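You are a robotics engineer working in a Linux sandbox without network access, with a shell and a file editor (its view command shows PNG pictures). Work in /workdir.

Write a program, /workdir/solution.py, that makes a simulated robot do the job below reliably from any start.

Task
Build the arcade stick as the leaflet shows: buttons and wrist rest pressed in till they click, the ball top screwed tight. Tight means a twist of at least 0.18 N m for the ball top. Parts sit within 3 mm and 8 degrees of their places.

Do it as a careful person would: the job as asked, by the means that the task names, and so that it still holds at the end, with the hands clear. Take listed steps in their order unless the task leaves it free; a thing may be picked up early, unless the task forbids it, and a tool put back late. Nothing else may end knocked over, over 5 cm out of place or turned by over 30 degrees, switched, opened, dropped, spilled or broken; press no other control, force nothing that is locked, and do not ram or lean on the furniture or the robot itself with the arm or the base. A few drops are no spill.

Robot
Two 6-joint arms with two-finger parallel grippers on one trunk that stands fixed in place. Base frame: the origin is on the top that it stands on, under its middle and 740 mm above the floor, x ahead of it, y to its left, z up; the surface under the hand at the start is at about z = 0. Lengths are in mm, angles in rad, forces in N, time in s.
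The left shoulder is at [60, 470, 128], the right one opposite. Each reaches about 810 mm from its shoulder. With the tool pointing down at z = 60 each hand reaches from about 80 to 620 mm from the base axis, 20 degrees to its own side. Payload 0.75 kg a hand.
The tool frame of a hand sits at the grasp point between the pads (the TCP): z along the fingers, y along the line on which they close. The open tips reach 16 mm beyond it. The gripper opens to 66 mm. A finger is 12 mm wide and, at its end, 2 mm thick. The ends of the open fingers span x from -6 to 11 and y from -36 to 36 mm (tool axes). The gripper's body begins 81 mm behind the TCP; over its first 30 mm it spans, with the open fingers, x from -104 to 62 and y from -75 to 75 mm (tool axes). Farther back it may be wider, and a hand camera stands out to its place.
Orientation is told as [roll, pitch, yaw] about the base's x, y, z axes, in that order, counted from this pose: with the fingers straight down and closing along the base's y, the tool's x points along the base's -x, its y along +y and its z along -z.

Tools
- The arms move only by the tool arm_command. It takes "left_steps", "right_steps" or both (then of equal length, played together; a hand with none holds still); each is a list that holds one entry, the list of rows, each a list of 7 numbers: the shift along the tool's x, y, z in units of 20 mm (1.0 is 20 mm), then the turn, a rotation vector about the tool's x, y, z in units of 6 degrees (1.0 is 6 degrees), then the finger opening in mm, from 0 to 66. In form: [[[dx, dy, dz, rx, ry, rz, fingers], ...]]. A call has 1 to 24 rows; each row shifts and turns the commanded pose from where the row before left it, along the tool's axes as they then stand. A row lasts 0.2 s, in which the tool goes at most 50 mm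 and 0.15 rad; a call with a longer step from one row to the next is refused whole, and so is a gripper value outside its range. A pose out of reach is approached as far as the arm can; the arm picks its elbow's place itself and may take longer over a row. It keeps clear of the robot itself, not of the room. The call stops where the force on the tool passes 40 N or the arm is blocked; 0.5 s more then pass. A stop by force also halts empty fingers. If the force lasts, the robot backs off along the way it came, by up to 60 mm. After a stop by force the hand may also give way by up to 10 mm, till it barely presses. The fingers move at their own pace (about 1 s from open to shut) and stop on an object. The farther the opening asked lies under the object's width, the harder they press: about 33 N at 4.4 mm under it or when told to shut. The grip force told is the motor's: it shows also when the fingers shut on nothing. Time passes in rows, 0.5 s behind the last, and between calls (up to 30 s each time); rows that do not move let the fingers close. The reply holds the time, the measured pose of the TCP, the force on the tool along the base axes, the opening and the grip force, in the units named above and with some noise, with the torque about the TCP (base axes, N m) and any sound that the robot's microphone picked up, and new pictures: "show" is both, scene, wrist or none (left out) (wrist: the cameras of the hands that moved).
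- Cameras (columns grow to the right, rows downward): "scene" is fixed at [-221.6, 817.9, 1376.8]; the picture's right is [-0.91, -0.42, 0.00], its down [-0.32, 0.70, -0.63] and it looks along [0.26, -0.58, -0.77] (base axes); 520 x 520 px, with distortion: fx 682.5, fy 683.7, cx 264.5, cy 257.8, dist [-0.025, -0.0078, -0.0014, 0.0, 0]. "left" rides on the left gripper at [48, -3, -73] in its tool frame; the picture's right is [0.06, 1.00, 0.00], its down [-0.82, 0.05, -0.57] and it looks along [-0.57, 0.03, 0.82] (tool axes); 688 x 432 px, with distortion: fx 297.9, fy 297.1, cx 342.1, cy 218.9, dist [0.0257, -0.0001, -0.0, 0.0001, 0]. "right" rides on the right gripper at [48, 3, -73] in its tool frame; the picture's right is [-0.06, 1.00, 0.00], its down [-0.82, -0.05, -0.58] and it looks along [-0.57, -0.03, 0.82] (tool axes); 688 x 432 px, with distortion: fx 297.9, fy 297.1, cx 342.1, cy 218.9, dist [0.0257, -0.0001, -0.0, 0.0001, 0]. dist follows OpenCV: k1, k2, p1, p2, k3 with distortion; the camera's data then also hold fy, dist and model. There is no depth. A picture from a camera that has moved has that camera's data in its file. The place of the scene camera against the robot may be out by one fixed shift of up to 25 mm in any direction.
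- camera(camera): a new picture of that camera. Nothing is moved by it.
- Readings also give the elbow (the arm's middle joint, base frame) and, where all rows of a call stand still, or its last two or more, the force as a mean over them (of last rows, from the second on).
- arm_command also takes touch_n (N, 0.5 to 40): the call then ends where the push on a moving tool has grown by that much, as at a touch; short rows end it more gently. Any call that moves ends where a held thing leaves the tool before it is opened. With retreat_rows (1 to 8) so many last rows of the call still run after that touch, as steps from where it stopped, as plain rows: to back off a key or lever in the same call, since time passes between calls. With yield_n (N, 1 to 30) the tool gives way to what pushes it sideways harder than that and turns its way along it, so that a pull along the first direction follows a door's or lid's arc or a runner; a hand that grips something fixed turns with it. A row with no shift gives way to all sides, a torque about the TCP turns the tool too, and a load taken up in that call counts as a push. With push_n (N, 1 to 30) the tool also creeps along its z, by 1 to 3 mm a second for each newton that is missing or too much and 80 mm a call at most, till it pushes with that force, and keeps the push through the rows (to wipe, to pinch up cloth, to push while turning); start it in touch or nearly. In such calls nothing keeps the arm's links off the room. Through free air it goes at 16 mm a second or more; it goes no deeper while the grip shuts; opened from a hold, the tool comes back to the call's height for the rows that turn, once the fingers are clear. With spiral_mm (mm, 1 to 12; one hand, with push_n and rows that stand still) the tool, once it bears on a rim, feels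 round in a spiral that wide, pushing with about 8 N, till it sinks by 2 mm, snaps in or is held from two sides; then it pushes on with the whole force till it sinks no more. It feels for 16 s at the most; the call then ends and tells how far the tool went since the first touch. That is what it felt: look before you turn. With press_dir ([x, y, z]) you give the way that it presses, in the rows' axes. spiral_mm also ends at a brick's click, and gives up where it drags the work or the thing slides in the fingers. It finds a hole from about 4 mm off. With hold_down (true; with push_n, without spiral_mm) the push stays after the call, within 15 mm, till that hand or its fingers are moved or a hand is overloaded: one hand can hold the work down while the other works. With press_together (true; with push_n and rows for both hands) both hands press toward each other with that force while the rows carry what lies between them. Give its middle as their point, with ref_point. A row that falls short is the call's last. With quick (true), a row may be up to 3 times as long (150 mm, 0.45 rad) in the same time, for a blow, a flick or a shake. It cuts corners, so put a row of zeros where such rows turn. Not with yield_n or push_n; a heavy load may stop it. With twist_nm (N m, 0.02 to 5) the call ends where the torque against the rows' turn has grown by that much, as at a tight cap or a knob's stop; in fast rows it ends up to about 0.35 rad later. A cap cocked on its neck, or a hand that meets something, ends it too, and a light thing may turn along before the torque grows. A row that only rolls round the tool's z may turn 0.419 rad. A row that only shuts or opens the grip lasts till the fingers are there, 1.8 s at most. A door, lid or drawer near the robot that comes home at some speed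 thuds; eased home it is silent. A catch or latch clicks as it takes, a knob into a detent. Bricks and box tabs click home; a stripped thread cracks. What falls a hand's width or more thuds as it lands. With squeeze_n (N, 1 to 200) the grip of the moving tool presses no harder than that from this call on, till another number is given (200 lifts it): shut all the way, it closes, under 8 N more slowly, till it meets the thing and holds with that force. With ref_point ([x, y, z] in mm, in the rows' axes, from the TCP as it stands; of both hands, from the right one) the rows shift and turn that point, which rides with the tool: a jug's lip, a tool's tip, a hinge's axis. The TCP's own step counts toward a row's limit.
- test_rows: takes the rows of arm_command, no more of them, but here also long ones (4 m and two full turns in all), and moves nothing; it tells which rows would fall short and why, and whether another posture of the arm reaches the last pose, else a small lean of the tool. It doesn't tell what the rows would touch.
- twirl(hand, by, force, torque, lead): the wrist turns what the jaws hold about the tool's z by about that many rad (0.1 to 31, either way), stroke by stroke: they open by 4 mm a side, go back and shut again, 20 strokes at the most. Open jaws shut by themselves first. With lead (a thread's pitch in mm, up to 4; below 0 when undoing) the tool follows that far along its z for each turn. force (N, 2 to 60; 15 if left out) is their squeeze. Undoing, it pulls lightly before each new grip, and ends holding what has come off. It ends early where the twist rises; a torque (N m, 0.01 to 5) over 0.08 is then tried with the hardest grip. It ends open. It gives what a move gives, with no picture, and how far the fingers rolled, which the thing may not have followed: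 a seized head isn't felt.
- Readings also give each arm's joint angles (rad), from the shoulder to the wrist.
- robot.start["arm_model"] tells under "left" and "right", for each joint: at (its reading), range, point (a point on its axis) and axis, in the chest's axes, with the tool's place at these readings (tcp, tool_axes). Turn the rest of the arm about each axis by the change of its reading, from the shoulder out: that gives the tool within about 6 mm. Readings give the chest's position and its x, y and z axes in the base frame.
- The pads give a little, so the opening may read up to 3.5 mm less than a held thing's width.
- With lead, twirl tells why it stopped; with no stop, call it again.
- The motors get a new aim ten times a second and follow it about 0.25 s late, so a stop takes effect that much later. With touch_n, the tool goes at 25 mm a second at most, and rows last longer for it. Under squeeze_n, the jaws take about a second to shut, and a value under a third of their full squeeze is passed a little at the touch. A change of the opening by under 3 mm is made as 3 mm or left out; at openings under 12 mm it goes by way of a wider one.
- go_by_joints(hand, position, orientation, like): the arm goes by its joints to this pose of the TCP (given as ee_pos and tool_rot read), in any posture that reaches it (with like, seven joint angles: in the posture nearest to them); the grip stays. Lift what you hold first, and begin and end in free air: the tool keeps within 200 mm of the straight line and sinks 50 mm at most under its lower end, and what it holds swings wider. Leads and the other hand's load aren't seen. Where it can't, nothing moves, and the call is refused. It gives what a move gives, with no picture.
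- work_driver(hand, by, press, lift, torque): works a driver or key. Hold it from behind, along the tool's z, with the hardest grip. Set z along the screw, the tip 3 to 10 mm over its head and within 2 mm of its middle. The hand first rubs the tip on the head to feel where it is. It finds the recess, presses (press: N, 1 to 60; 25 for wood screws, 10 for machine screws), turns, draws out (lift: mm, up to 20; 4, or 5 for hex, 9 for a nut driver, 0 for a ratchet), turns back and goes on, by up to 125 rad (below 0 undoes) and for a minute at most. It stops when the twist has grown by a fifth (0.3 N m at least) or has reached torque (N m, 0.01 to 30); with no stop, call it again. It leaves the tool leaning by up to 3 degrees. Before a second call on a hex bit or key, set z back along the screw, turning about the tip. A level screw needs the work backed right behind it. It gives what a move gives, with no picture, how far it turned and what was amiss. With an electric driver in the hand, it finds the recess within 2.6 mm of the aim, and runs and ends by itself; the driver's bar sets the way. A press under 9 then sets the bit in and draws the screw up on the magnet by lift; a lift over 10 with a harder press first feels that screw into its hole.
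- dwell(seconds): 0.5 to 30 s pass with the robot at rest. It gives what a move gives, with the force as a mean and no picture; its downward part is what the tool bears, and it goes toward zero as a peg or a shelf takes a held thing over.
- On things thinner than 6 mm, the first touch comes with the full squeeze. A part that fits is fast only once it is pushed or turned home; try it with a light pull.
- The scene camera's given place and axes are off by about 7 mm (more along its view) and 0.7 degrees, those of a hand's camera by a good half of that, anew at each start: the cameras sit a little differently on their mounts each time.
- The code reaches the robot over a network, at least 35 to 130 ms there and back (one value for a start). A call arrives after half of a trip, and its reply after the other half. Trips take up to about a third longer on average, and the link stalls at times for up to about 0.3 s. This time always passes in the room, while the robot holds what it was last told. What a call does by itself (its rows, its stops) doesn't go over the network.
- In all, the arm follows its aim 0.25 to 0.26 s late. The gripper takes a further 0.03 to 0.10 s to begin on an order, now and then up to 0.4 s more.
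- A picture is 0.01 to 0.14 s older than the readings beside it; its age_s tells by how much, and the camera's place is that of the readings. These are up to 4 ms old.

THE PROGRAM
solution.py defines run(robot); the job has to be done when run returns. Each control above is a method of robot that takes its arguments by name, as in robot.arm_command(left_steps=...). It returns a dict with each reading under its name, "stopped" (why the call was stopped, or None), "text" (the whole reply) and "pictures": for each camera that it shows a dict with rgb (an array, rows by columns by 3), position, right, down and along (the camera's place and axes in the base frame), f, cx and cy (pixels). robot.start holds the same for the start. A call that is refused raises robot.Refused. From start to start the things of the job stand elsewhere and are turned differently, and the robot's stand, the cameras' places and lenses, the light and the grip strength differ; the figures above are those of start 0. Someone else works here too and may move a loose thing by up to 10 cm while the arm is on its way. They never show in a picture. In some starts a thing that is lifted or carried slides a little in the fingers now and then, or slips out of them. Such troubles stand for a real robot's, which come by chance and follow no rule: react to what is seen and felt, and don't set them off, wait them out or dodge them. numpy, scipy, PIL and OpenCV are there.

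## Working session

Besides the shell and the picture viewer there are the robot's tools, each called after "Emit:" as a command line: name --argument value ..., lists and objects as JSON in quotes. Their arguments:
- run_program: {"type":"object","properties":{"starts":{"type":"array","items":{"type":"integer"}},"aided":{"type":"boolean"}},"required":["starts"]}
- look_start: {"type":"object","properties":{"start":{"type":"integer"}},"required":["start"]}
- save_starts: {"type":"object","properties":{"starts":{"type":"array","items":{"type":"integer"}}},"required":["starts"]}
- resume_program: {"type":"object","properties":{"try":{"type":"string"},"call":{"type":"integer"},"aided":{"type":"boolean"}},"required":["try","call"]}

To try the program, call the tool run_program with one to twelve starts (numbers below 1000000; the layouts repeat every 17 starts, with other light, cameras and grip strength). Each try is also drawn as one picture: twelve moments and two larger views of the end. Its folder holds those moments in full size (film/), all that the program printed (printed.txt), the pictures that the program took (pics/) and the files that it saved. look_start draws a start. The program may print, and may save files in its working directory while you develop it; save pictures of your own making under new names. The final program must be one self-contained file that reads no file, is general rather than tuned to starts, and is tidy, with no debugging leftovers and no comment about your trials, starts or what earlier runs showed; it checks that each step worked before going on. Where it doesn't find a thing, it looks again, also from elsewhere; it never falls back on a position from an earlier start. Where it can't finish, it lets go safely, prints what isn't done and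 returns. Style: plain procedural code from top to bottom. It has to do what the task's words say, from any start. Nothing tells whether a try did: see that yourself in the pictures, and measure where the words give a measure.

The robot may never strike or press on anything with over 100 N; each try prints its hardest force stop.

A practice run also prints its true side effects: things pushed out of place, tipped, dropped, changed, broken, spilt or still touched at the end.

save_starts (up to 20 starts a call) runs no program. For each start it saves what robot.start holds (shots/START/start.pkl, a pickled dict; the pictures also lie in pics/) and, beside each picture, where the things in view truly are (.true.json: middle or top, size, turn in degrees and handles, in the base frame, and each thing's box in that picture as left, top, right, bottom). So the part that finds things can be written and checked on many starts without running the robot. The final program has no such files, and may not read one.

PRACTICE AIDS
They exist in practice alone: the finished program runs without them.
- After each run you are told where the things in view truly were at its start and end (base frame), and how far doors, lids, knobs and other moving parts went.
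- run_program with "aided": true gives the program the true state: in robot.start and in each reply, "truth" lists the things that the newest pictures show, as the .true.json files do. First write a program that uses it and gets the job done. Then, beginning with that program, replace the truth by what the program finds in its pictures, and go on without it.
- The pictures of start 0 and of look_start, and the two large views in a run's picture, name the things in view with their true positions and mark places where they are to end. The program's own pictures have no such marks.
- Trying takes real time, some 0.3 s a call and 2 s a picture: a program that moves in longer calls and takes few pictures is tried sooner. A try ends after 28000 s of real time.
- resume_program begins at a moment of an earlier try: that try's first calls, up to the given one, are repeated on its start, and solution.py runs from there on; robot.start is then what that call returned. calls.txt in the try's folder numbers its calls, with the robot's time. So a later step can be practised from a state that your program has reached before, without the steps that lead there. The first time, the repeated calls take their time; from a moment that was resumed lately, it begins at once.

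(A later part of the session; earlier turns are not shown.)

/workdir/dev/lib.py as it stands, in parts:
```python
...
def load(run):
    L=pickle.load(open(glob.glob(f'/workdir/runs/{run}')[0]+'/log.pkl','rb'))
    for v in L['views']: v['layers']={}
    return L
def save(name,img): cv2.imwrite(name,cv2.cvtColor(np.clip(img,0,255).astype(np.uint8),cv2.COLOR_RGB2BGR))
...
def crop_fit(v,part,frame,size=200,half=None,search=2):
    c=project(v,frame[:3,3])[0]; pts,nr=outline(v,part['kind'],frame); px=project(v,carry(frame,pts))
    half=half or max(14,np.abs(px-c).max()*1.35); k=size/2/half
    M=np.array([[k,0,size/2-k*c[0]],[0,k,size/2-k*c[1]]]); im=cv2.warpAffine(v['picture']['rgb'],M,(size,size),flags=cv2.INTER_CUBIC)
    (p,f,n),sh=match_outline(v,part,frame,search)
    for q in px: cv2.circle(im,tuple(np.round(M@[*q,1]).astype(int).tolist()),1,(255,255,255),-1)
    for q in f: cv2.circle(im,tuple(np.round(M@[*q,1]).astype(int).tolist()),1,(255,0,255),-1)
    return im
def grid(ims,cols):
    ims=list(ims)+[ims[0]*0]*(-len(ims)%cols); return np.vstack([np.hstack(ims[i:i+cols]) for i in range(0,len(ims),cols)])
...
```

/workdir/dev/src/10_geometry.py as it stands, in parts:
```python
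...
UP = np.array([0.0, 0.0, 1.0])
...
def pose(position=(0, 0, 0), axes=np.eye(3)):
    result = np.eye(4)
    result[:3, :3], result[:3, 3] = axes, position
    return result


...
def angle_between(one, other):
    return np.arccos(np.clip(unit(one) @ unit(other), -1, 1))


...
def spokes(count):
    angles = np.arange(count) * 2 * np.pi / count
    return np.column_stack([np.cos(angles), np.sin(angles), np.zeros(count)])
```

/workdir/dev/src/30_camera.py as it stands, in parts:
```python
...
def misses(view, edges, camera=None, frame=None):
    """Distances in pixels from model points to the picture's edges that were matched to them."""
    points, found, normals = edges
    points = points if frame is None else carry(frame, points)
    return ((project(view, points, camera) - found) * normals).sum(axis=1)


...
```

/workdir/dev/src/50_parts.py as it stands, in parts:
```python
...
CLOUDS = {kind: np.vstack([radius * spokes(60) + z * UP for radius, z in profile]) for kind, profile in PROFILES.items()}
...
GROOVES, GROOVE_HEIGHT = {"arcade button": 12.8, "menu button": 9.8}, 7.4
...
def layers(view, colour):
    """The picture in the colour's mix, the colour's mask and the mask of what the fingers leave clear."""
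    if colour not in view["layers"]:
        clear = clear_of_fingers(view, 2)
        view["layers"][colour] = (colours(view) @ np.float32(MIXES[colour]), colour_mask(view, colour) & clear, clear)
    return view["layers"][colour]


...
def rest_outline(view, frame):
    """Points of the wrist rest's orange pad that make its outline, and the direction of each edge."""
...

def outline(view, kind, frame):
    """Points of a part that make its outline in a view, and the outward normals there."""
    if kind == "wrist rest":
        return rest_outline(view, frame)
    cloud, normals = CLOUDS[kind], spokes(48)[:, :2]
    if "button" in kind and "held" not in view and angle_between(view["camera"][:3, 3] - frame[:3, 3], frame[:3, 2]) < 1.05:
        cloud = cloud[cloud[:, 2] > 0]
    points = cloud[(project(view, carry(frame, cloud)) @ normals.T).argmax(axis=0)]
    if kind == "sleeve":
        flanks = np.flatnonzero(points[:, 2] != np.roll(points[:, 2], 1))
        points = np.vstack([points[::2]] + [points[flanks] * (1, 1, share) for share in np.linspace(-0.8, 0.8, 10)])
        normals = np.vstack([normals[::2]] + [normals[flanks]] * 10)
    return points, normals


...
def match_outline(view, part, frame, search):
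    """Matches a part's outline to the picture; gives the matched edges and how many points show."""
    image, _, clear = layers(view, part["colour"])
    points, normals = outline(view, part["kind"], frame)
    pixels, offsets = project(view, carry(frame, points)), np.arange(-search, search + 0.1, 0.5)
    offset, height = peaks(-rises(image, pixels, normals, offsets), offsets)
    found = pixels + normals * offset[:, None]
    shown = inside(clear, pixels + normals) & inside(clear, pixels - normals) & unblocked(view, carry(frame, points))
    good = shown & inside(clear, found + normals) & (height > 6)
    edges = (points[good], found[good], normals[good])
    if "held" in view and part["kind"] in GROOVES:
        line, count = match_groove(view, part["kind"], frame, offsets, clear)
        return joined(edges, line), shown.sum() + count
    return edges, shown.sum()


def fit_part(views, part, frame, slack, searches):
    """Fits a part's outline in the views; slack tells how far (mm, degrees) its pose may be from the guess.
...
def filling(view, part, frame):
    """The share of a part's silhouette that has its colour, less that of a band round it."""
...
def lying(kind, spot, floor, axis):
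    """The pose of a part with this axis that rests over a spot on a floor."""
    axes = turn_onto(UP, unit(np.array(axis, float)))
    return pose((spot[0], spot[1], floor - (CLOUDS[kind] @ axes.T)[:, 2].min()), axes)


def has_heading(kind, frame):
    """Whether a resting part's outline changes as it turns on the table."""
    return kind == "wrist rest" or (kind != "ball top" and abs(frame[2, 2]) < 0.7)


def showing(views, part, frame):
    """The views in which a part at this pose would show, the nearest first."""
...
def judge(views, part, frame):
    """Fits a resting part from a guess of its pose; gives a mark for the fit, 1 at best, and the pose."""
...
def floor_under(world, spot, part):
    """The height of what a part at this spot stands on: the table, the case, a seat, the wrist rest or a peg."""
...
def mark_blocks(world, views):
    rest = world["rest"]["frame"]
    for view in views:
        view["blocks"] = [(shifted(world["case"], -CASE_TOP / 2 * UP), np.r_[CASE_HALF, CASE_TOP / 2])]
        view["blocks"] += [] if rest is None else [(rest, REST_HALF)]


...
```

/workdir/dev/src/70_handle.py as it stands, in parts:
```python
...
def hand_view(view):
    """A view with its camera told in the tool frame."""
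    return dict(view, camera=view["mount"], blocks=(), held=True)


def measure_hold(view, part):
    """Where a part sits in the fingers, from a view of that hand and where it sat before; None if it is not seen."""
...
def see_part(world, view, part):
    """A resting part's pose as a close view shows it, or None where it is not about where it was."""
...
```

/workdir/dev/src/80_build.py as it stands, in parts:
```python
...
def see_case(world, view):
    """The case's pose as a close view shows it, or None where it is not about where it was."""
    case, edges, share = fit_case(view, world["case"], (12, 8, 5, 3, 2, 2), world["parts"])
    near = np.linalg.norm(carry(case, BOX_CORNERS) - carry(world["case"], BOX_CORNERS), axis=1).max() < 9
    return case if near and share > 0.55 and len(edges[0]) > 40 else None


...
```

```bash
cd /workdir; cat runs/027_start3/printed.txt
```

```text
plain 1 [ 6.1  5.5  6.5  6.5  6.5  6.7  7.1 10.6 10.8 10.8 11.2 11.2 10.7 13.7 13.7 13.9 17.  17.2]
plain -1 [17.2 17.2 17.4 17.9 17.9 17.9 17.8 17.8 17.5 14.6 14.6 14.6 12.2 12.  12.  10.2  9.9  9.9]
roll 1 [ 9.9  9.6  9.1  9.6  9.8  9.6 10.3  9.7 10.2 10.8 11.2 11.1 11.7 12.7 13.1 16.2 16.6 16.5]
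roll -1 [16.6 16.8 16.8 16.8 16.8 16.6 16.6 16.4 13.2 13.2 13.2 13.  11.7 11.7 11.6  9.5  8.7  8.6]
plain 1 [ 8.6  8.6  8.4  8.4  8.4  9.4  9.8  9.2  9.2  9.4 12.7 12.7 12.9 12.9 13.  16.  16.  16.2]
plain -1 [16.2 16.9 17.1 17.1 17.1 17.1 16.9 16.9 16.9 14.  13.8 13.1 13.3 11.3 11.2 11.2  8.9  8.7]
z 1 [ 8.6  8.4  8.4  8.7  8.7  8.7 10.  10.  11.  10.6 11.  11.7 12.1 13.1 13.8 15.4 15.8 16. ]
z -1 [16.3 16.5 16.5 16.5 16.5 16.5 16.3 13.7 13.9 14.  13.8 11.3 11.1 11.  10.9  8.9  8.9  8.6]
j6 1 [ 4.  4.  4.  8.  8. 11. 11. 11. 15. 15. 18. 18. 22. 22. 25. 25. 25. 27.]
j6 -1 [27. 27. 27. 27. 27. 27. 27. 20. 20. 20. 20. 20. 11. 11. 11. 11.  2.  2.]
end 181 206.7 51
```

```bash
cd /workdir; cat > dev/t12.py <<'E'
exec(open('/workdir/dev/lib.py').read())
ims=[]
for r,n in(('024_start2',18),('024_start2',21),('024_start7',18),('024_start7',19)):
    L=load(r); v=L['views'][n]; parts=v['parts']; p=parts[0]
    W=dict(case=v['case'],parts=parts,rest=parts[8],clutter=L['clutter'])
    print(r,n,v['by'],v['tool'][:3,3],p['frame'][:3,3],see_part(W,v,p))
    frame=p['frame']; kind=p['kind']
    frame = pose(lying(kind, frame[:3, 3], floor_under(W, frame[:3, 3], p), frame[:3, 2])[:3, 3], frame[:3, :3])
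    f2 = fit_part([v], p, frame, (10, 10, 0, 0, 0, 0), (24, 16, 10, 6))[0]
    print(frame[:3,3],f2[:3,3],judge([v],p,f2)[0],filling(v,p,f2),len(showing([v],p,f2)),judge([v],p,frame)[0])
    ims+= [cv2.resize(v['picture']['rgb'],(478,300))[:,89:389],crop_fit(v,p,frame,300),crop_fit(v,p,f2,300),cv2.resize(np.dstack([layers(v,'white')[1]*255]*3).astype(np.uint8),(478,300))[:,89:389]]
save('/tmp/a.png',grid(ims,4))
E
python3 dev/t12.py; grep -n -A45 "== 8" runs/024_start7/printed.txt | cut -c1-150
```

```text
024_start2 18 look_closely [290.6  73.7  50.4] [302.4 115.8  12.5] None
[302.4 115.8  12.2] [304.1 119.4  12.2] 0.41144037439495285 0.9166666666666666 1 0.43014220959472343
024_start2 21 look_closely [299.4 105.2  72.8] [302.2 115.9  12.2] [[  1.    0.    0.  303.1]
 [  0.    1.    0.  116. ]
 [ -0.    0.    1.   12.4]
 [  0.    0.    0.    1. ]]
[302.2 115.9  12.2] [303.5 116.7  12.2] 0.5610550559931176 0.8958333333333334 1 0.5610550559931176
024_start7 18 look_closely [276.7  74.3  67.6] [269.   86.5  12. ] None
[269.   86.5  12.2] [269.   86.5  12.2] 0.43116205995489815 0.6944444444444444 1 0.43116205995489815
024_start7 19 look_closely [292.8  47.9  60.7] [269.   86.5  12. ] None
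[269.   86.5  12.2] [267.5  88.6  12.2] 0.5126007369980405 0.9444444444444444 1 0.5126007369980405
170:== 8 wrist rest call 560 t850 [ 460.5 -180.4    8. ]z[0.0, 0.0, 1.0]
171- 560/v67 plan_grasp right [ 0.  0. 90.] 33.00
172- 562/v68 look_closely [ 462.1 -263.8   29.1]z[0.0, 0.0, 1.0]
173- 571/v68 pick True w12.0 [ 3.4  0.  18.4]z[-0.0, -0.0, -1.0]
174- 572/v69 measure_hold [ 3.4 -0.1 18.2]z[-0.02, -0.0, -1.0]
175- 572/v69 plan_setting [ 501.  -431.8   32. ]z[0.02, -0.0, -1.0]
176- 580/v69 plan_grasp right [ 0.  0. 88.] 49.00
177- 584/v70 look_closely [ 460.  -180.5    8. ]z[0.0, 0.0, 1.0]
178- 594/v70 pick False w48.8 None
179- 594/v70 plan_grasp right [  0.   0. -91.] 49.00
180- 598/v71 look_closely [ 459.5 -182.9    8. ]z[0.0, 0.0, 1.0]
181- 607/v71 pick True w26.8 [ 3.4  0.  14.5]z[0.0, 0.01, -1.0]
182- 611/v72 measure_hold [ 1.6  0.  14.5]z[0.0, 0.01, -1.0]
183- 611/v72 see_case [ 0.1 -0.2  2. ] [-0.6 -0.6  0.1]
184- 622/v72 lower True [-0.6 -0.2  1.4  0.2  0.3 -0. ] F[0.  0.  4.3]
185- 624/v72 insert True
186- 626/v73 see_case [0.4 0.  2.1] [-0.7 -0.6  0.2]
187- 626/v73 is_seated True
188- 640/v73 press False
189- 642/v74 see_case [ 0.3 -0.5  1.3] [-0.4 -0.1  0.1]
190- 642/v74 is_seated True
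191- 653/v74 press False
192- 653/v74 make_fast False
193- 655/v75 see_case [ 0.1 -0.   1.5] [-0.5 -0.3  0.2]
194- 655/v75 is_seated True
195-   ! 667 arm_command stopped in row 3 (right hand): the force on the tool passed its limit at 42 N (the readings are from after the stop); the com
196- 669/v75 press False
197- 671/v76 see_case [-0.1 -0.1  1.9] [-0.7 -0.3 -0. ]
198- 671/v76 is_seated True
199-   ! 681 arm_command heard: snap
200- 682/v76 press True
201- 682/v76 make_fast True
202-== 9 sleeve call 682 t1031 [ 497.4 -432.2   13.3]z[-0.0, 0.0, 1.0]
203- 682/v76 plan_grasp right [0. 0. 0.] 33.00
204- 684/v77 look_closely [ 497.4 -432.1   13. ]z[-0.0, 0.0, 1.0]
205- 695/v77 pick True w12.0 [ 2.5  0.  17.6]z[-0.0, -0.0, -1.0]
206- 698/v78 measure_hold [ 2.3 -0.1 17.2]z[-0.02, -0.0, -1.0]
207- 698/v78 see_case [ 0.3 -0.3  2.6] [-1.1 -0.4 -0. ]
208- 721/v78 lower True [ 0.5  0.2  2.5  0.4 -0.2 -0. ] F[1.8 0.9 1.8]
209- 723/v78 insert True
210- 725/v79 see_case [ 0.4 -0.3 -0. ] [-0.1 -0.3  0.1]
211- 725/v79 is_seated True
212- 725/v79 make_fast True
213-== 10 dust disc call 725 t1090 [ 310.2 -355.7   28.8]z[0.0, 0.0, 1.0]
214- 725/v79 plan_grasp right [ 0.  0. 30.] 58.00
215- 727/v80 look_closely [ 310.  -356.5   29.1]z[0.0, 0.0, 1.0]
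```

View /tmp/a.png

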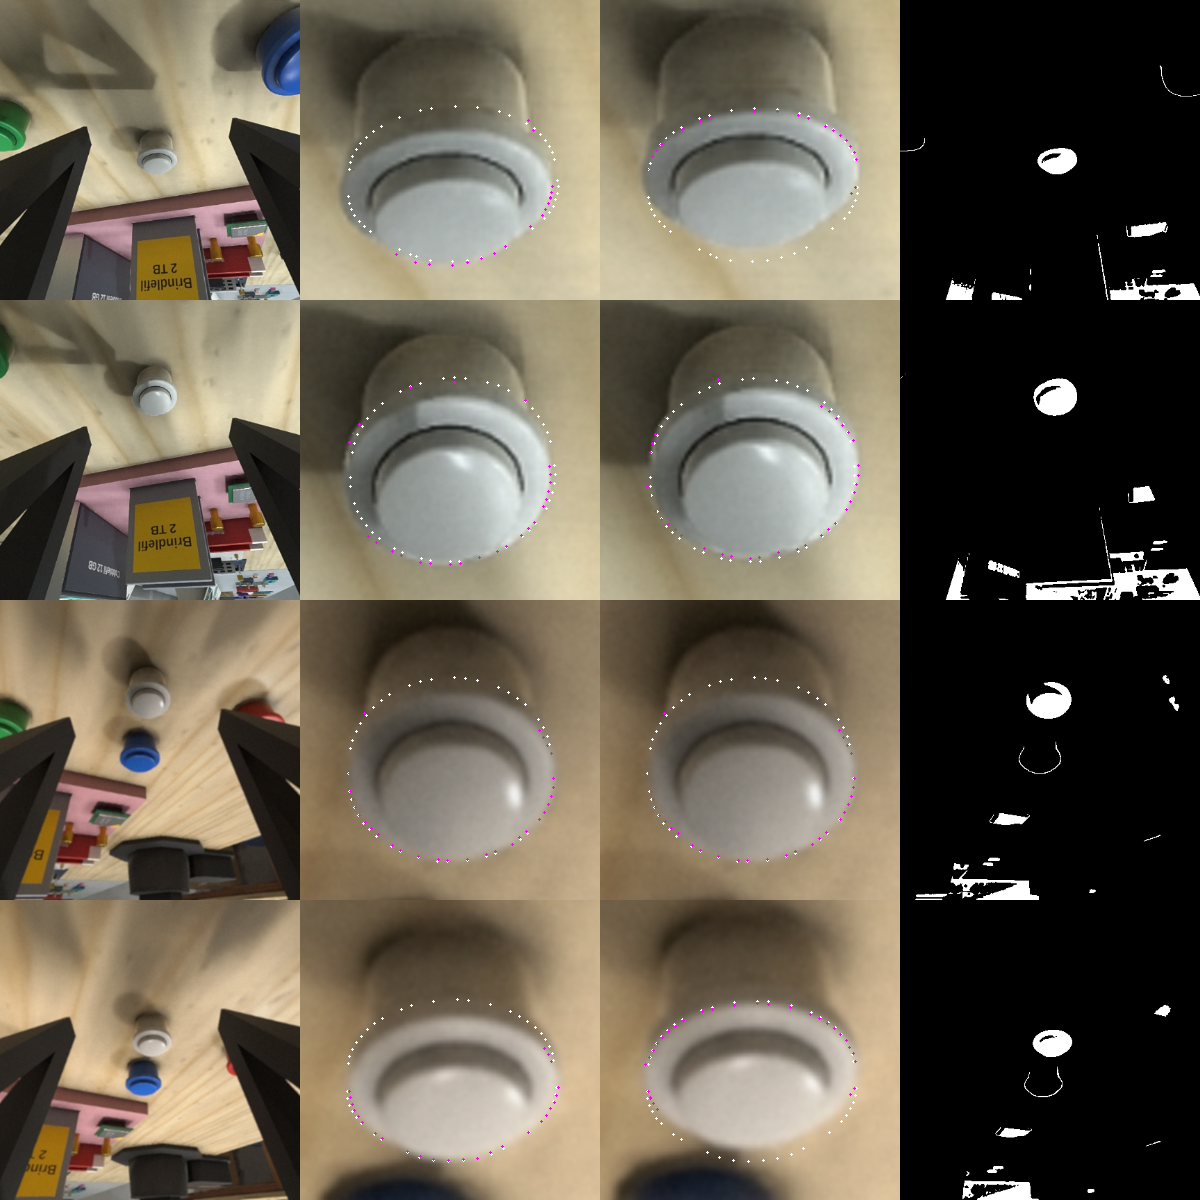

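```bash
cd /workdir; python3 - <<'E'
import re
def sub(f,a,b,n=1):
    s=open(f).read(); assert s.count(a)>=1,(f,a); 
    if n==1: assert s.count(a)==1,(f,a,s.count(a))
    open(f,'w').write(s.replace(a,b))
f='dev/src/50_parts.py'
sub(f,'''def outline(view, kind, frame):
    """Points of a part that make its outline in a view, and the outward normals there."""
    if kind == "wrist rest":
        return rest_outline(view, frame)
    cloud, normals = CLOUDS[kind], spokes(48)[:, :2]
    if "button" in kind and "held" not in view and angle_between(view["camera"][:3, 3] - frame[:3, 3], frame[:3, 2]) < 1.05:
        cloud = cloud[cloud[:, 2] > 0]
''','''def shows_cap(view, kind, frame):
    """Whether a part is a button that a view sees from above."""
    return kind in GROOVES and angle_between(view["camera"][:3, 3] - frame[:3, 3], frame[:3, 2]) < 1.15


def outline(view, part, frame):
    """Points of a part that make its outline in a view, and the outward normals there."""
    kind = part["kind"]
    if kind == "wrist rest":
        return rest_outline(view, frame)
    cloud, normals = CLOUDS[kind], spokes(48)[:, :2]
    if shows_cap(view, kind, frame) and "held" not in view:
        # A button's body lies in shade, and the side of a white rim takes the colour of the table.
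        cloud = cloud[cloud[:, 2] > (5 if part["colour"] == "white" else 0)]
''')
sub(f,'outline(view, part["kind"], frame)','outline(view, part, frame)',2)
sub(f,'''    if "held" in view and part["kind"] in GROOVES:
''','''    if shows_cap(view, part["kind"], frame) and np.linalg.norm((view["camera"] - frame)[:3, 3]) < 170:
''')
sub('dev/lib.py',"outline(v,part['kind'],frame)","outline(v,part,frame)")
E
cat > dev/t13.py <<'E'
exec(open('/workdir/dev/lib.py').read())
for r in sys.argv[1:]:
    L=load(r)
    for n,v in enumerate(L['views']):
        if v['by'] not in('look_closely','line_up','make_fast') or 'parts' not in v: continue
        parts=v['parts']; p=[q for q in parts if not q['built']][0]
        W=dict(case=v['case'],parts=parts,rest=parts[8],clutter=L['clutter'])
        if v['by']=='look_closely' and p['frame'] is not None:
            f=see_part(W,v,p); print(r,n,p['name'],None if f is None else ((f-p['frame'])[:3,3],round(judge([v],p,f)[0],2)))
        if v['by']=='line_up':
            f=measure_hold(v,p); 
            print(r,n,'      hold',None if f is None else ((f-p['hold'])[:3,3],fit_part([hand_view(v)],p,f,(.1,.1,.1,0,0,0),(2,))[1],np.degrees(angle_between(v['mount'][:3,3]-f[:3,3],f[:3,2])).round()))
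        if v['by']=='make_fast':
            case=see_case(W,v)
            if case is not None:
                v['blocks']=(); seat=case@pose(p['seat']); fr,c=fit_part([v], p, seat, (3, 3, 1, 0, 0, 0), (6, 4, 2.5)); print(r,n,'            seated',(fr-seat)[:3,3],c)
E
python3 dev/t13.py 024_start2 024_start7
```

```text
024_start2 17 white menu button (array([ 0.8,  0.3, -0.3]), np.float64(0.6))
024_start2 18 white menu button (array([ 1. ,  0.4, -0.2]), np.float64(0.59))
024_start2 21 white menu button (array([0.8, 0.3, 0. ]), np.float64(0.59))
024_start2 22       hold (array([-2.9, -0. ,  1.1]), array([[42, 56]]), np.float64(47.0))
024_start2 23             seated [0.4 0.5 0.4] [[51 70]]
024_start2 24 green menu button None
024_start2 25       hold (array([-1.2, -0. ,  1. ]), array([[47, 54]]), np.float64(46.0))
024_start2 26             seated [-0.3  0.2  0. ] [[55 59]]
024_start2 27 blue arcade button (array([ 0.1,  0.5, -0.3]), np.float64(0.87))
024_start2 28       hold (array([-0.3,  0.1, -1.5]), array([[51, 53]]), np.float64(30.0))
024_start2 29             seated [0.3 0.4 0.1] [[68 70]]
024_start2 30 yellow arcade button (array([0.2, 0.4, 0.2]), np.float64(0.94))
024_start2 31       hold (array([-0.5, -0. ,  0.4]), array([[51, 54]]), np.float64(22.0))
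024_start2 32             seated [0.  0.5 0.3] [[70 70]]
024_start2 33 red arcade button (array([0.1, 0.2, 0.1]), np.float64(0.56))
024_start2 34       hold (array([-0. ,  0. , -0.4]), array([[44, 55]]), np.float64(6.0))
024_start2 35       hold (array([ 0.2, -0. , -0.3]), array([[44, 56]]), np.float64(6.0))
024_start2 36             seated [-0.  -0.2  0.6] [[70 70]]
024_start2 37 red arcade button (array([0.1, 0.6, 0.4]), np.float64(0.83))
024_start2 38       hold (array([-0.7,  0. ,  0.4]), array([[53, 54]]), np.float64(30.0))
024_start2 39             seated [0.6 0.1 0.3] [[69 70]]
024_start2 40 blue arcade button (array([ 0.1,  0.1, -0. ]), np.float64(0.93))
024_start2 41       hold (array([-0.5,  0. , -0.4]), array([[51, 55]]), np.float64(29.0))
024_start2 42             seated [-0.4  0.3 -0.1] [[69 70]]
024_start2 43 yellow arcade button (array([ 0.6,  0.7, -0.9]), np.float64(0.7))
024_start2 44 yellow arcade button (array([ 0.4,  0.2, -0.1]), np.float64(0.8))
024_start2 45       hold (array([-2. ,  0.1,  1. ]), array([[55, 58]]), np.float64(49.0))
024_start2 46             seated [-0.4 -1.  -0.1] [[53 70]]
024_start2 47 wrist rest (array([ 0.6, -0.8, -0. ]), np.float64(0.89))
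024_start2 48       hold (array([ 0.2, -0. ,  0. ]), array([[30, 35]]), np.float64(30.0))
024_start2 49             seated [-0.1  0.6  0.5] [[40 40]]
024_start2 50 sleeve (array([ 0.8,  0.3, -0.3]), np.float64(0.83))
024_start2 51       hold (array([-1.4, -0.1,  3. ]), array([[18, 20]]), np.float64(33.0))
024_start2 52             seated [ 0.3 -0.4 -0. ] [[31 44]]
024_start2 53 dust disc (array([ 0.3,  0.1, -0.4]), np.float64(0.94))
024_start2 54       hold (array([-1.1,  0.1,  0.1]), array([[23, 33]]), np.float64(31.0))
024_start2 55             seated [ 0.4 -0.7 -0.2] [[48 48]]
024_start2 56 ball top (array([-6.3,  1. ,  1.7]), np.float64(0.93))
024_start2 57 ball top (array([ 1.2, -0.1,  0.7]), np.float64(0.93))
024_start2 59 ball top (array([ 0.9,  1.7, -0.4]), np.float64(0.94))
024_start2 61 ball top (array([1.8, 1.8, 0. ]), np.float64(0.93))
024_start2 66       hold (array([-0. , -0.1,  0.2]), array([[26, 32]]), np.float64(34.0))
024_start2 67             seated [ 0.3 -0.7  0.9] [[47 48]]
024_start7 17 white menu button (array([ 0.3, -1. ,  0.5]), np.float64(0.57))
024_start7 18 white menu button None
024_start7 19 white menu button (array([-0. , -0.5,  0.2]), np.float64(0.63))
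024_start7 22 white menu button (array([-0.3, -0.7,  0.4]), np.float64(0.62))
024_start7 23       hold (array([-1.3, -0. ,  1. ]), array([[43, 55]]), np.float64(45.0))
024_start7 24             seated [0.1 0.4 0.7] [[45 70]]
024_start7 25 green menu button (array([ 0.3, -0.9,  1. ]), np.float64(0.96))
024_start7 27 green menu button (array([-0.7, -0.3, -1.7]), np.float64(0.88))
024_start7 28       hold (array([-0.4, -0. , -0.3]), array([[51, 56]]), np.float64(27.0))
024_start7 29             seated [-0.3  0.4  0.2] [[63 71]]
024_start7 30 blue arcade button None
024_start7 31       hold (array([ 0.1, -0. ,  0.2]), array([[45, 53]]), np.float64(52.0))
024_start7 32             seated [ 1.2  1.  -0.2] [[38 64]]
024_start7 33 yellow arcade button (array([-0.3, -0.5,  1.5]), np.float64(0.93))
024_start7 35 yellow arcade button (array([-0.5, -0.6, -1.2]), np.float64(0.93))
024_start7 36       hold (array([ 0.9, -0.2,  0.1]), array([[50, 55]]), np.float64(28.0))
024_start7 37             seated [0.4 0.6 0.4] [[58 71]]
024_start7 38 red arcade button (array([ 0.4, -1.1,  0.9]), np.float64(0.79))
024_start7 39       hold (array([-1.2, -0.3,  0.4]), array([[48, 56]]), np.float64(28.0))
024_start7 41             seated [0.  0.3 0.7] [[58 71]]
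024_start7 42 red arcade button (array([ 0.4,  0.6, -0.4]), np.float64(0.6))
024_start7 43       hold (array([-0.6, -0.1, -0.7]), array([[52, 54]]), np.float64(36.0))
024_start7 44             seated [ 0.5 -0.2  0.5] [[70 70]]
024_start7 45 blue arcade button (array([-0.2,  0.2,  0.4]), np.float64(0.8))
024_start7 47 blue arcade button (array([-0.4, -0.2,  0.7]), np.float64(0.75))
024_start7 49 blue arcade button (array([-0.4, -0.5, -0.2]), np.float64(0.84))
024_start7 51 blue arcade button (array([-0.4, -0.8, -1. ]), np.float64(0.79))
024_start7 53 blue arcade button (array([ 0.1, -0.1,  0.7]), np.float64(0.73))
024_start7 55 blue arcade button (array([-0.2, -0.3, -0.4]), np.float64(0.76))
024_start7 57 blue arcade button (array([ 0. , -0.6,  0.7]), np.float64(0.73))
024_start7 59 blue arcade button (array([ 0.1, -0.2,  0.2]), np.float64(0.68))
024_start7 61 blue arcade button (array([-0.1, -0.3, -0. ]), np.float64(0.81))
024_start7 62       hold (array([-0.6, -0.3, -0.3]), array([[36, 55]]), np.float64(28.0))
024_start7 64             seated [-0.5 -0.2  0.2] [[67 71]]
024_start7 65 yellow arcade button (array([ 0.2, -1. , -0.2]), np.float64(0.92))
024_start7 66       hold (array([-0.2, -0.1,  0.3]), array([[48, 56]]), np.float64(28.0))
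024_start7 67             seated [-0.1 -1.2  0.3] [[56 70]]
024_start7 68 wrist rest (array([-1.1, -2. , -0. ]), np.float64(0.78))
024_start7 70 wrist rest (array([-0.5, -0.1, -0. ]), np.float64(0.83))
024_start7 71 wrist rest (array([-0.5, -2.5,  0. ]), np.float64(0.88))
024_start7 72       hold (array([-1.9,  0. ,  0. ]), array([[25, 34]]), np.float64(28.0))
024_start7 73             seated [-0.2 -1.2  0.2] [[23 38]]
024_start7 74             seated [-0.8 -1.1  0.2] [[20 34]]
024_start7 75             seated [-0.2 -0.2  0.3] [[25 32]]
024_start7 76             seated [0.1 0.6 0.5] [[35 35]]
024_start7 77 sleeve (array([-0. ,  0. , -0.3]), np.float64(0.74))
024_start7 78       hold (array([-0.2, -0.1, -0.4]), array([[18, 19]]), np.float64(28.0))
024_start7 79             seated [0.1 0.3 0. ] [[26 44]]
024_start7 80 dust disc (array([-0.2, -0.8,  0.3]), np.float64(0.94))
024_start7 81       hold (array([ 1. , -0. , -0.3]), array([[23, 36]]), np.float64(28.0))
024_start7 82             seated [-0.4  0.1  0.2] [[48 48]]
024_start7 83 ball top (array([-0.7, -0. ,  1.3]), np.float64(0.86))
024_start7 88       hold (array([-0. , -0. ,  0.5]), array([[20, 34]]), np.float64(31.0))
024_start7 89             seated [ 0.3 -0.5  0.6] [[35 48]]
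```

```bash
cd /workdir; cat > dev/t12.py <<'E'
exec(open('/workdir/dev/lib.py').read())
ims=[]; C={}
for a in sys.argv[1:]:
    r,n=a.split(':'); n=int(n)
    L=C.setdefault(r,None) or load(r); C[r]=L; v=L['views'][n]; parts=v['parts']; p=[q for q in parts if not q['built']][0]
    W=dict(case=v['case'],parts=parts,rest=parts[8],clutter=L['clutter']); mark_blocks(W,[v])
    frame=p['frame']; kind=p['kind']
    frame = pose(lying(kind, frame[:3, 3], floor_under(W, frame[:3, 3], p), frame[:3, 2])[:3, 3], frame[:3, :3])
    f2 = fit_part([v], p, frame, (10, 10, 0, 0, 0, 10*has_heading(kind,frame)), (24, 16, 10, 6))[0]
    m,f3=judge([v],p,f2)
    print(a,p['name'],frame[:3,3],f3[:3,3],round(m,2),round(filling(v,p,f3),2),len(showing([v],p,f2)),fit_part([v],p,f3,(2,2,0,0,0,0),(3,2))[1])
    ims+= [crop_fit(v,p,f3,300)]
save('/tmp/a.png',grid(ims,4))
E
python3 dev/t12.py 024_start2:{17,18,21,24,33,43} 024_start7:{17,18,19,30,42,59}
```

```text
024_start2:17 white menu button [302.4 115.8  12.2] [303.2 116.2  12.2] 0.6 0.83 1 [[49 71]]
024_start2:18 white menu button [302.4 115.8  12.2] [303.4 116.3  12.3] 0.59 0.9 1 [[46 71]]
024_start2:21 white menu button [302.2 115.9  12.2] [303.  116.2  12.3] 0.59 0.81 1 [[49 71]]
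024_start2:24 green menu button [380.7  62.3  12.2] [381.4  63.8  11.8] 0.52 0.88 1 [[41 71]]
024_start2:33 red arcade button [ 82.4 -49.6  12.2] [ 82.4 -49.4  12.9] 0.63 0.71 1 [[55 70]]
024_start2:43 yellow arcade button [459.2 -10.6  12.2] [459.8  -9.9  11.3] 0.64 0.88 1 [[51 71]]
024_start7:17 white menu button [268.4  86.9  12.2] [268.7  85.9  12.8] 0.58 0.83 1 [[46 70]]
024_start7:18 white menu button [269.   86.5  12.2] [268.8  86.6  11.9] 0.55 0.69 1 [[48 70]]
024_start7:19 white menu button [269.   86.5  12.2] [268.9  86.   12.2] 0.63 0.95 1 [[48 71]]
024_start7:30 blue arcade button [248.5 143.2  12.2] [250.1 146.   11.7] 0.53 1.0 1 [[39 70]]
024_start7:42 red arcade button [395.2  19.3  12.2] [395.6  19.9  11.7] 0.6 0.85 1 [[47 70]]
024_start7:59 blue arcade button [ 137.  -240.5   12.2] [ 137.1 -240.7   11.7] 0.66 0.88 1 [[52 71]]
```

View /tmp/a.png

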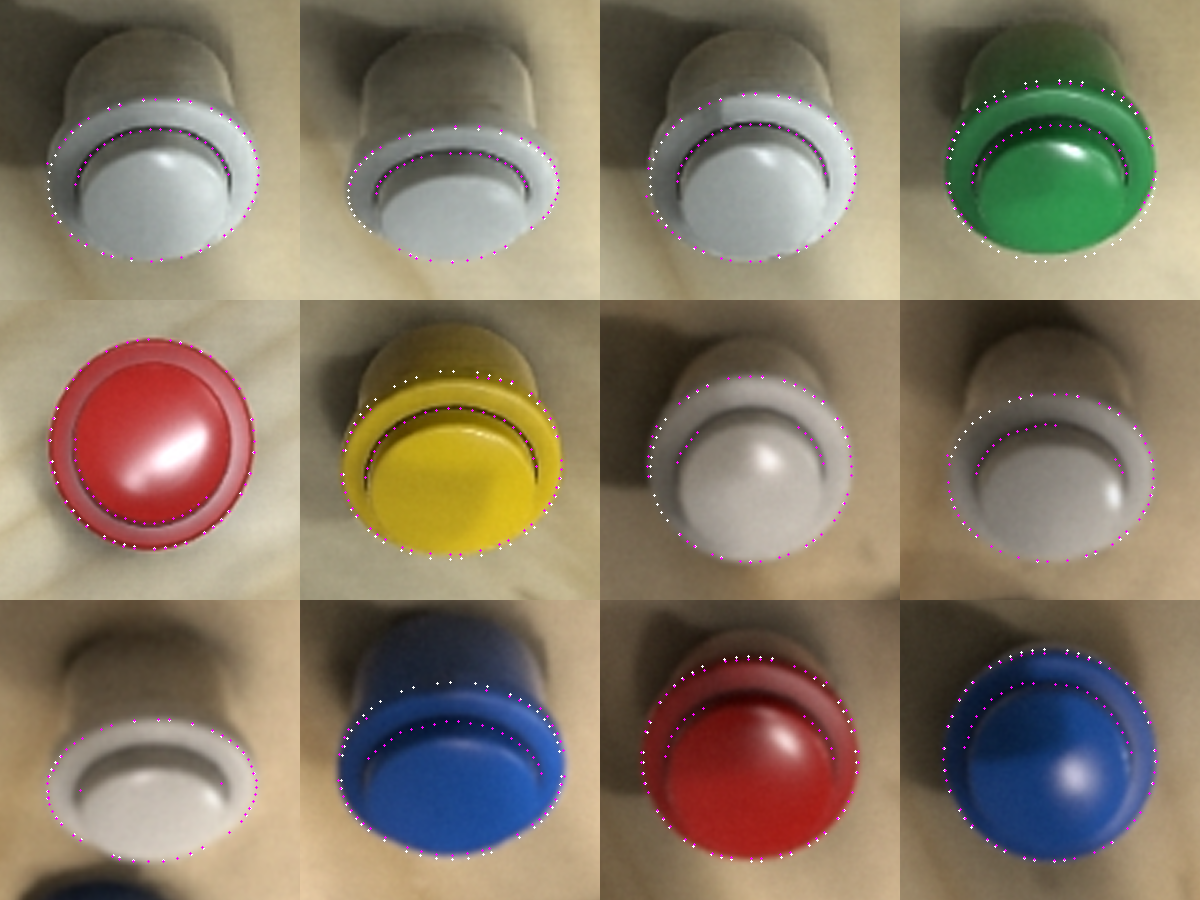

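```bash
cd /workdir; python3 - <<'E'
def sub(f,a,b,n=1):
    s=open(f).read(); assert s.count(a)>=1,(f,a); 
    if n==1: assert s.count(a)==1,(f,a,s.count(a))
    open(f,'w').write(s.replace(a,b))
f='dev/src/50_parts.py'
sub(f,'''def shows_cap(view, kind, frame):
    """Whether a part is a button that a view sees from above."""
    return kind in GROOVES and angle_between(view["camera"][:3, 3] - frame[:3, 3], frame[:3, 2]) < 1.15


def outline(view, part, frame):
    """Points of a part that make its outline in a view, and the outward normals there."""
    kind = part["kind"]
''','''def outline(view, kind, frame):
    """Points of a part that make its outline in a view, and the outward normals there."""
''')
sub(f,'''    if shows_cap(view, kind, frame) and "held" not in view:
        # A button's body lies in shade, and the side of a white rim takes the colour of the table.
        cloud = cloud[cloud[:, 2] > (5 if part["colour"] == "white" else 0)]
''','''    if kind in GROOVES and "held" not in view and angle_between(view["camera"][:3, 3] - frame[:3, 3], frame[:3, 2]) < 1.15:
        # A button's sides lie in shade.
        cloud = cloud[cloud[:, 2] > 5]
''')
sub(f,'outline(view, part, frame)','outline(view, part["kind"], frame)',2)
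sub(f,'''    if shows_cap(view, part["kind"], frame) and np.linalg.norm((view["camera"] - frame)[:3, 3]) < 170:
''','''    if "held" in view and part["kind"] in GROOVES:
''')
sub('dev/lib.py',"outline(v,part,frame)","outline(v,part['kind'],frame)")
E
cat > dev/t14.py <<'E'
exec(open('/workdir/dev/lib.py').read())
V=[]
for r in('024_start2','024_start7','018_start3'):
    L=load(r)
    for n,v in enumerate(L['views'][:90]):
        if v.get('by')=='look_closely' and 'parts' in v:
            p=[q for q in v['parts'] if not q['built']][0]
            if 'button' in p['kind'] and p['frame'] is not None:
                W=dict(case=v['case'],parts=v['parts'],rest=v['parts'][8],clutter=L['clutter']); mark_blocks(W,[v]); V.append((v,p))
print(len(V))
def test(prof):
    for kind,d in(('arcade button',0),('menu button',-3)):
        CLOUDS[kind]=np.vstack([(r+d)*spokes(60)+z*UP for r,z in prof])
    E=[];D=[]
    for v,p in V:
        f=lying(p['kind'],p['frame'][:3,3],0,UP)
        g=fit_part([v],p,f,(10,10,0,0,0,0),(10,6,4,3))[0]; e,_=match_outline(v,p,g,3); m=misses(v,e,frame=g); E.append(np.mean(np.minimum(np.abs(m),2))); D.append(np.mean(np.abs(m)<1))
    return np.mean(E).round(3),np.mean(D).round(3),np.min(D).round(2)
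base=[(14.3,-12.2),(16.4,4.0)]
for rr,rz,cr,cz in[(16.4,7.4,12.4,11.4),(16.4,6.8,12.4,11.4),(16.4,6.2,12.4,11.4),(16.2,6.8,12.4,11.4),(16.0,6.8,12.4,11.4),(16.2,6.8,12.0,11.4),(16.2,6.8,12.4,10.8),(16.2,6.4,12.0,11.2),(16.2,7.2,12.0,11.6),(16.2,6.8,11.6,11.6)]:
    print(rr,rz,cr,cz,test(base+[(rr,rz),(cr,cz),(8,12.2)]))
E
python3 dev/t14.py
```

```text
47
16.4 7.4 12.4 11.4 (np.float64(0.418), np.float64(0.897), np.float64(0.56))
16.4 6.8 12.4 11.4 (np.float64(0.51), np.float64(0.858), np.float64(0.52))
16.4 6.2 12.4 11.4 (np.float64(0.638), np.float64(0.784), np.float64(0.38))
16.2 6.8 12.4 11.4 (np.float64(0.771), np.float64(0.684), np.float64(0.4))
16.0 6.8 12.4 11.4 (np.float64(0.907), np.float64(0.58), np.float64(0.33))
16.2 6.8 12.0 11.4 (np.float64(0.782), np.float64(0.682), np.float64(0.4))
16.2 6.8 12.4 10.8 (np.float64(0.791), np.float64(0.676), np.float64(0.4))
16.2 6.4 12.0 11.2 (np.float64(0.835), np.float64(0.621), np.float64(0.35))
16.2 7.2 12.0 11.6 (np.float64(0.725), np.float64(0.744), np.float64(0.42))
16.2 6.8 11.6 11.6 (np.float64(0.787), np.float64(0.68), np.float64(0.4))
```

```bash
cd /workdir; sed -i 's/^for rr,rz,cr,cz in\[.*/for rr,rz,cr,cz in[(16.5,7.4,12.4,11.4),(16.6,7.4,12.4,11.4),(16.5,7.8,12.4,11.4),(16.6,7.8,12.4,11.4),(16.5,8.2,12.4,11.4),(16.5,7.6,12.4,11.8),(16.5,7.6,12.4,11.0),(16.5,7.6,12.0,11.4),(16.7,7.6,12.4,11.4)]:/' dev/t14.py; python3 dev/t14.py
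```

```text
47
16.5 7.4 12.4 11.4 (np.float64(0.38), np.float64(0.93), np.float64(0.71))
16.6 7.4 12.4 11.4 (np.float64(0.42), np.float64(0.918), np.float64(0.6))
16.5 7.8 12.4 11.4 (np.float64(0.4), np.float64(0.928), np.float64(0.69))
16.6 7.8 12.4 11.4 (np.float64(0.473), np.float64(0.896), np.float64(0.52))
16.5 8.2 12.4 11.4 (np.float64(0.434), np.float64(0.913), np.float64(0.65))
16.5 7.6 12.4 11.8 (np.float64(0.383), np.float64(0.936), np.float64(0.73))
16.5 7.6 12.4 11.0 (np.float64(0.391), np.float64(0.929), np.float64(0.73))
16.5 7.6 12.0 11.4 (np.float64(0.389), np.float64(0.93), np.float64(0.73))
16.7 7.6 12.4 11.4 (np.float64(0.557), np.float64(0.841), np.float64(0.46))
```

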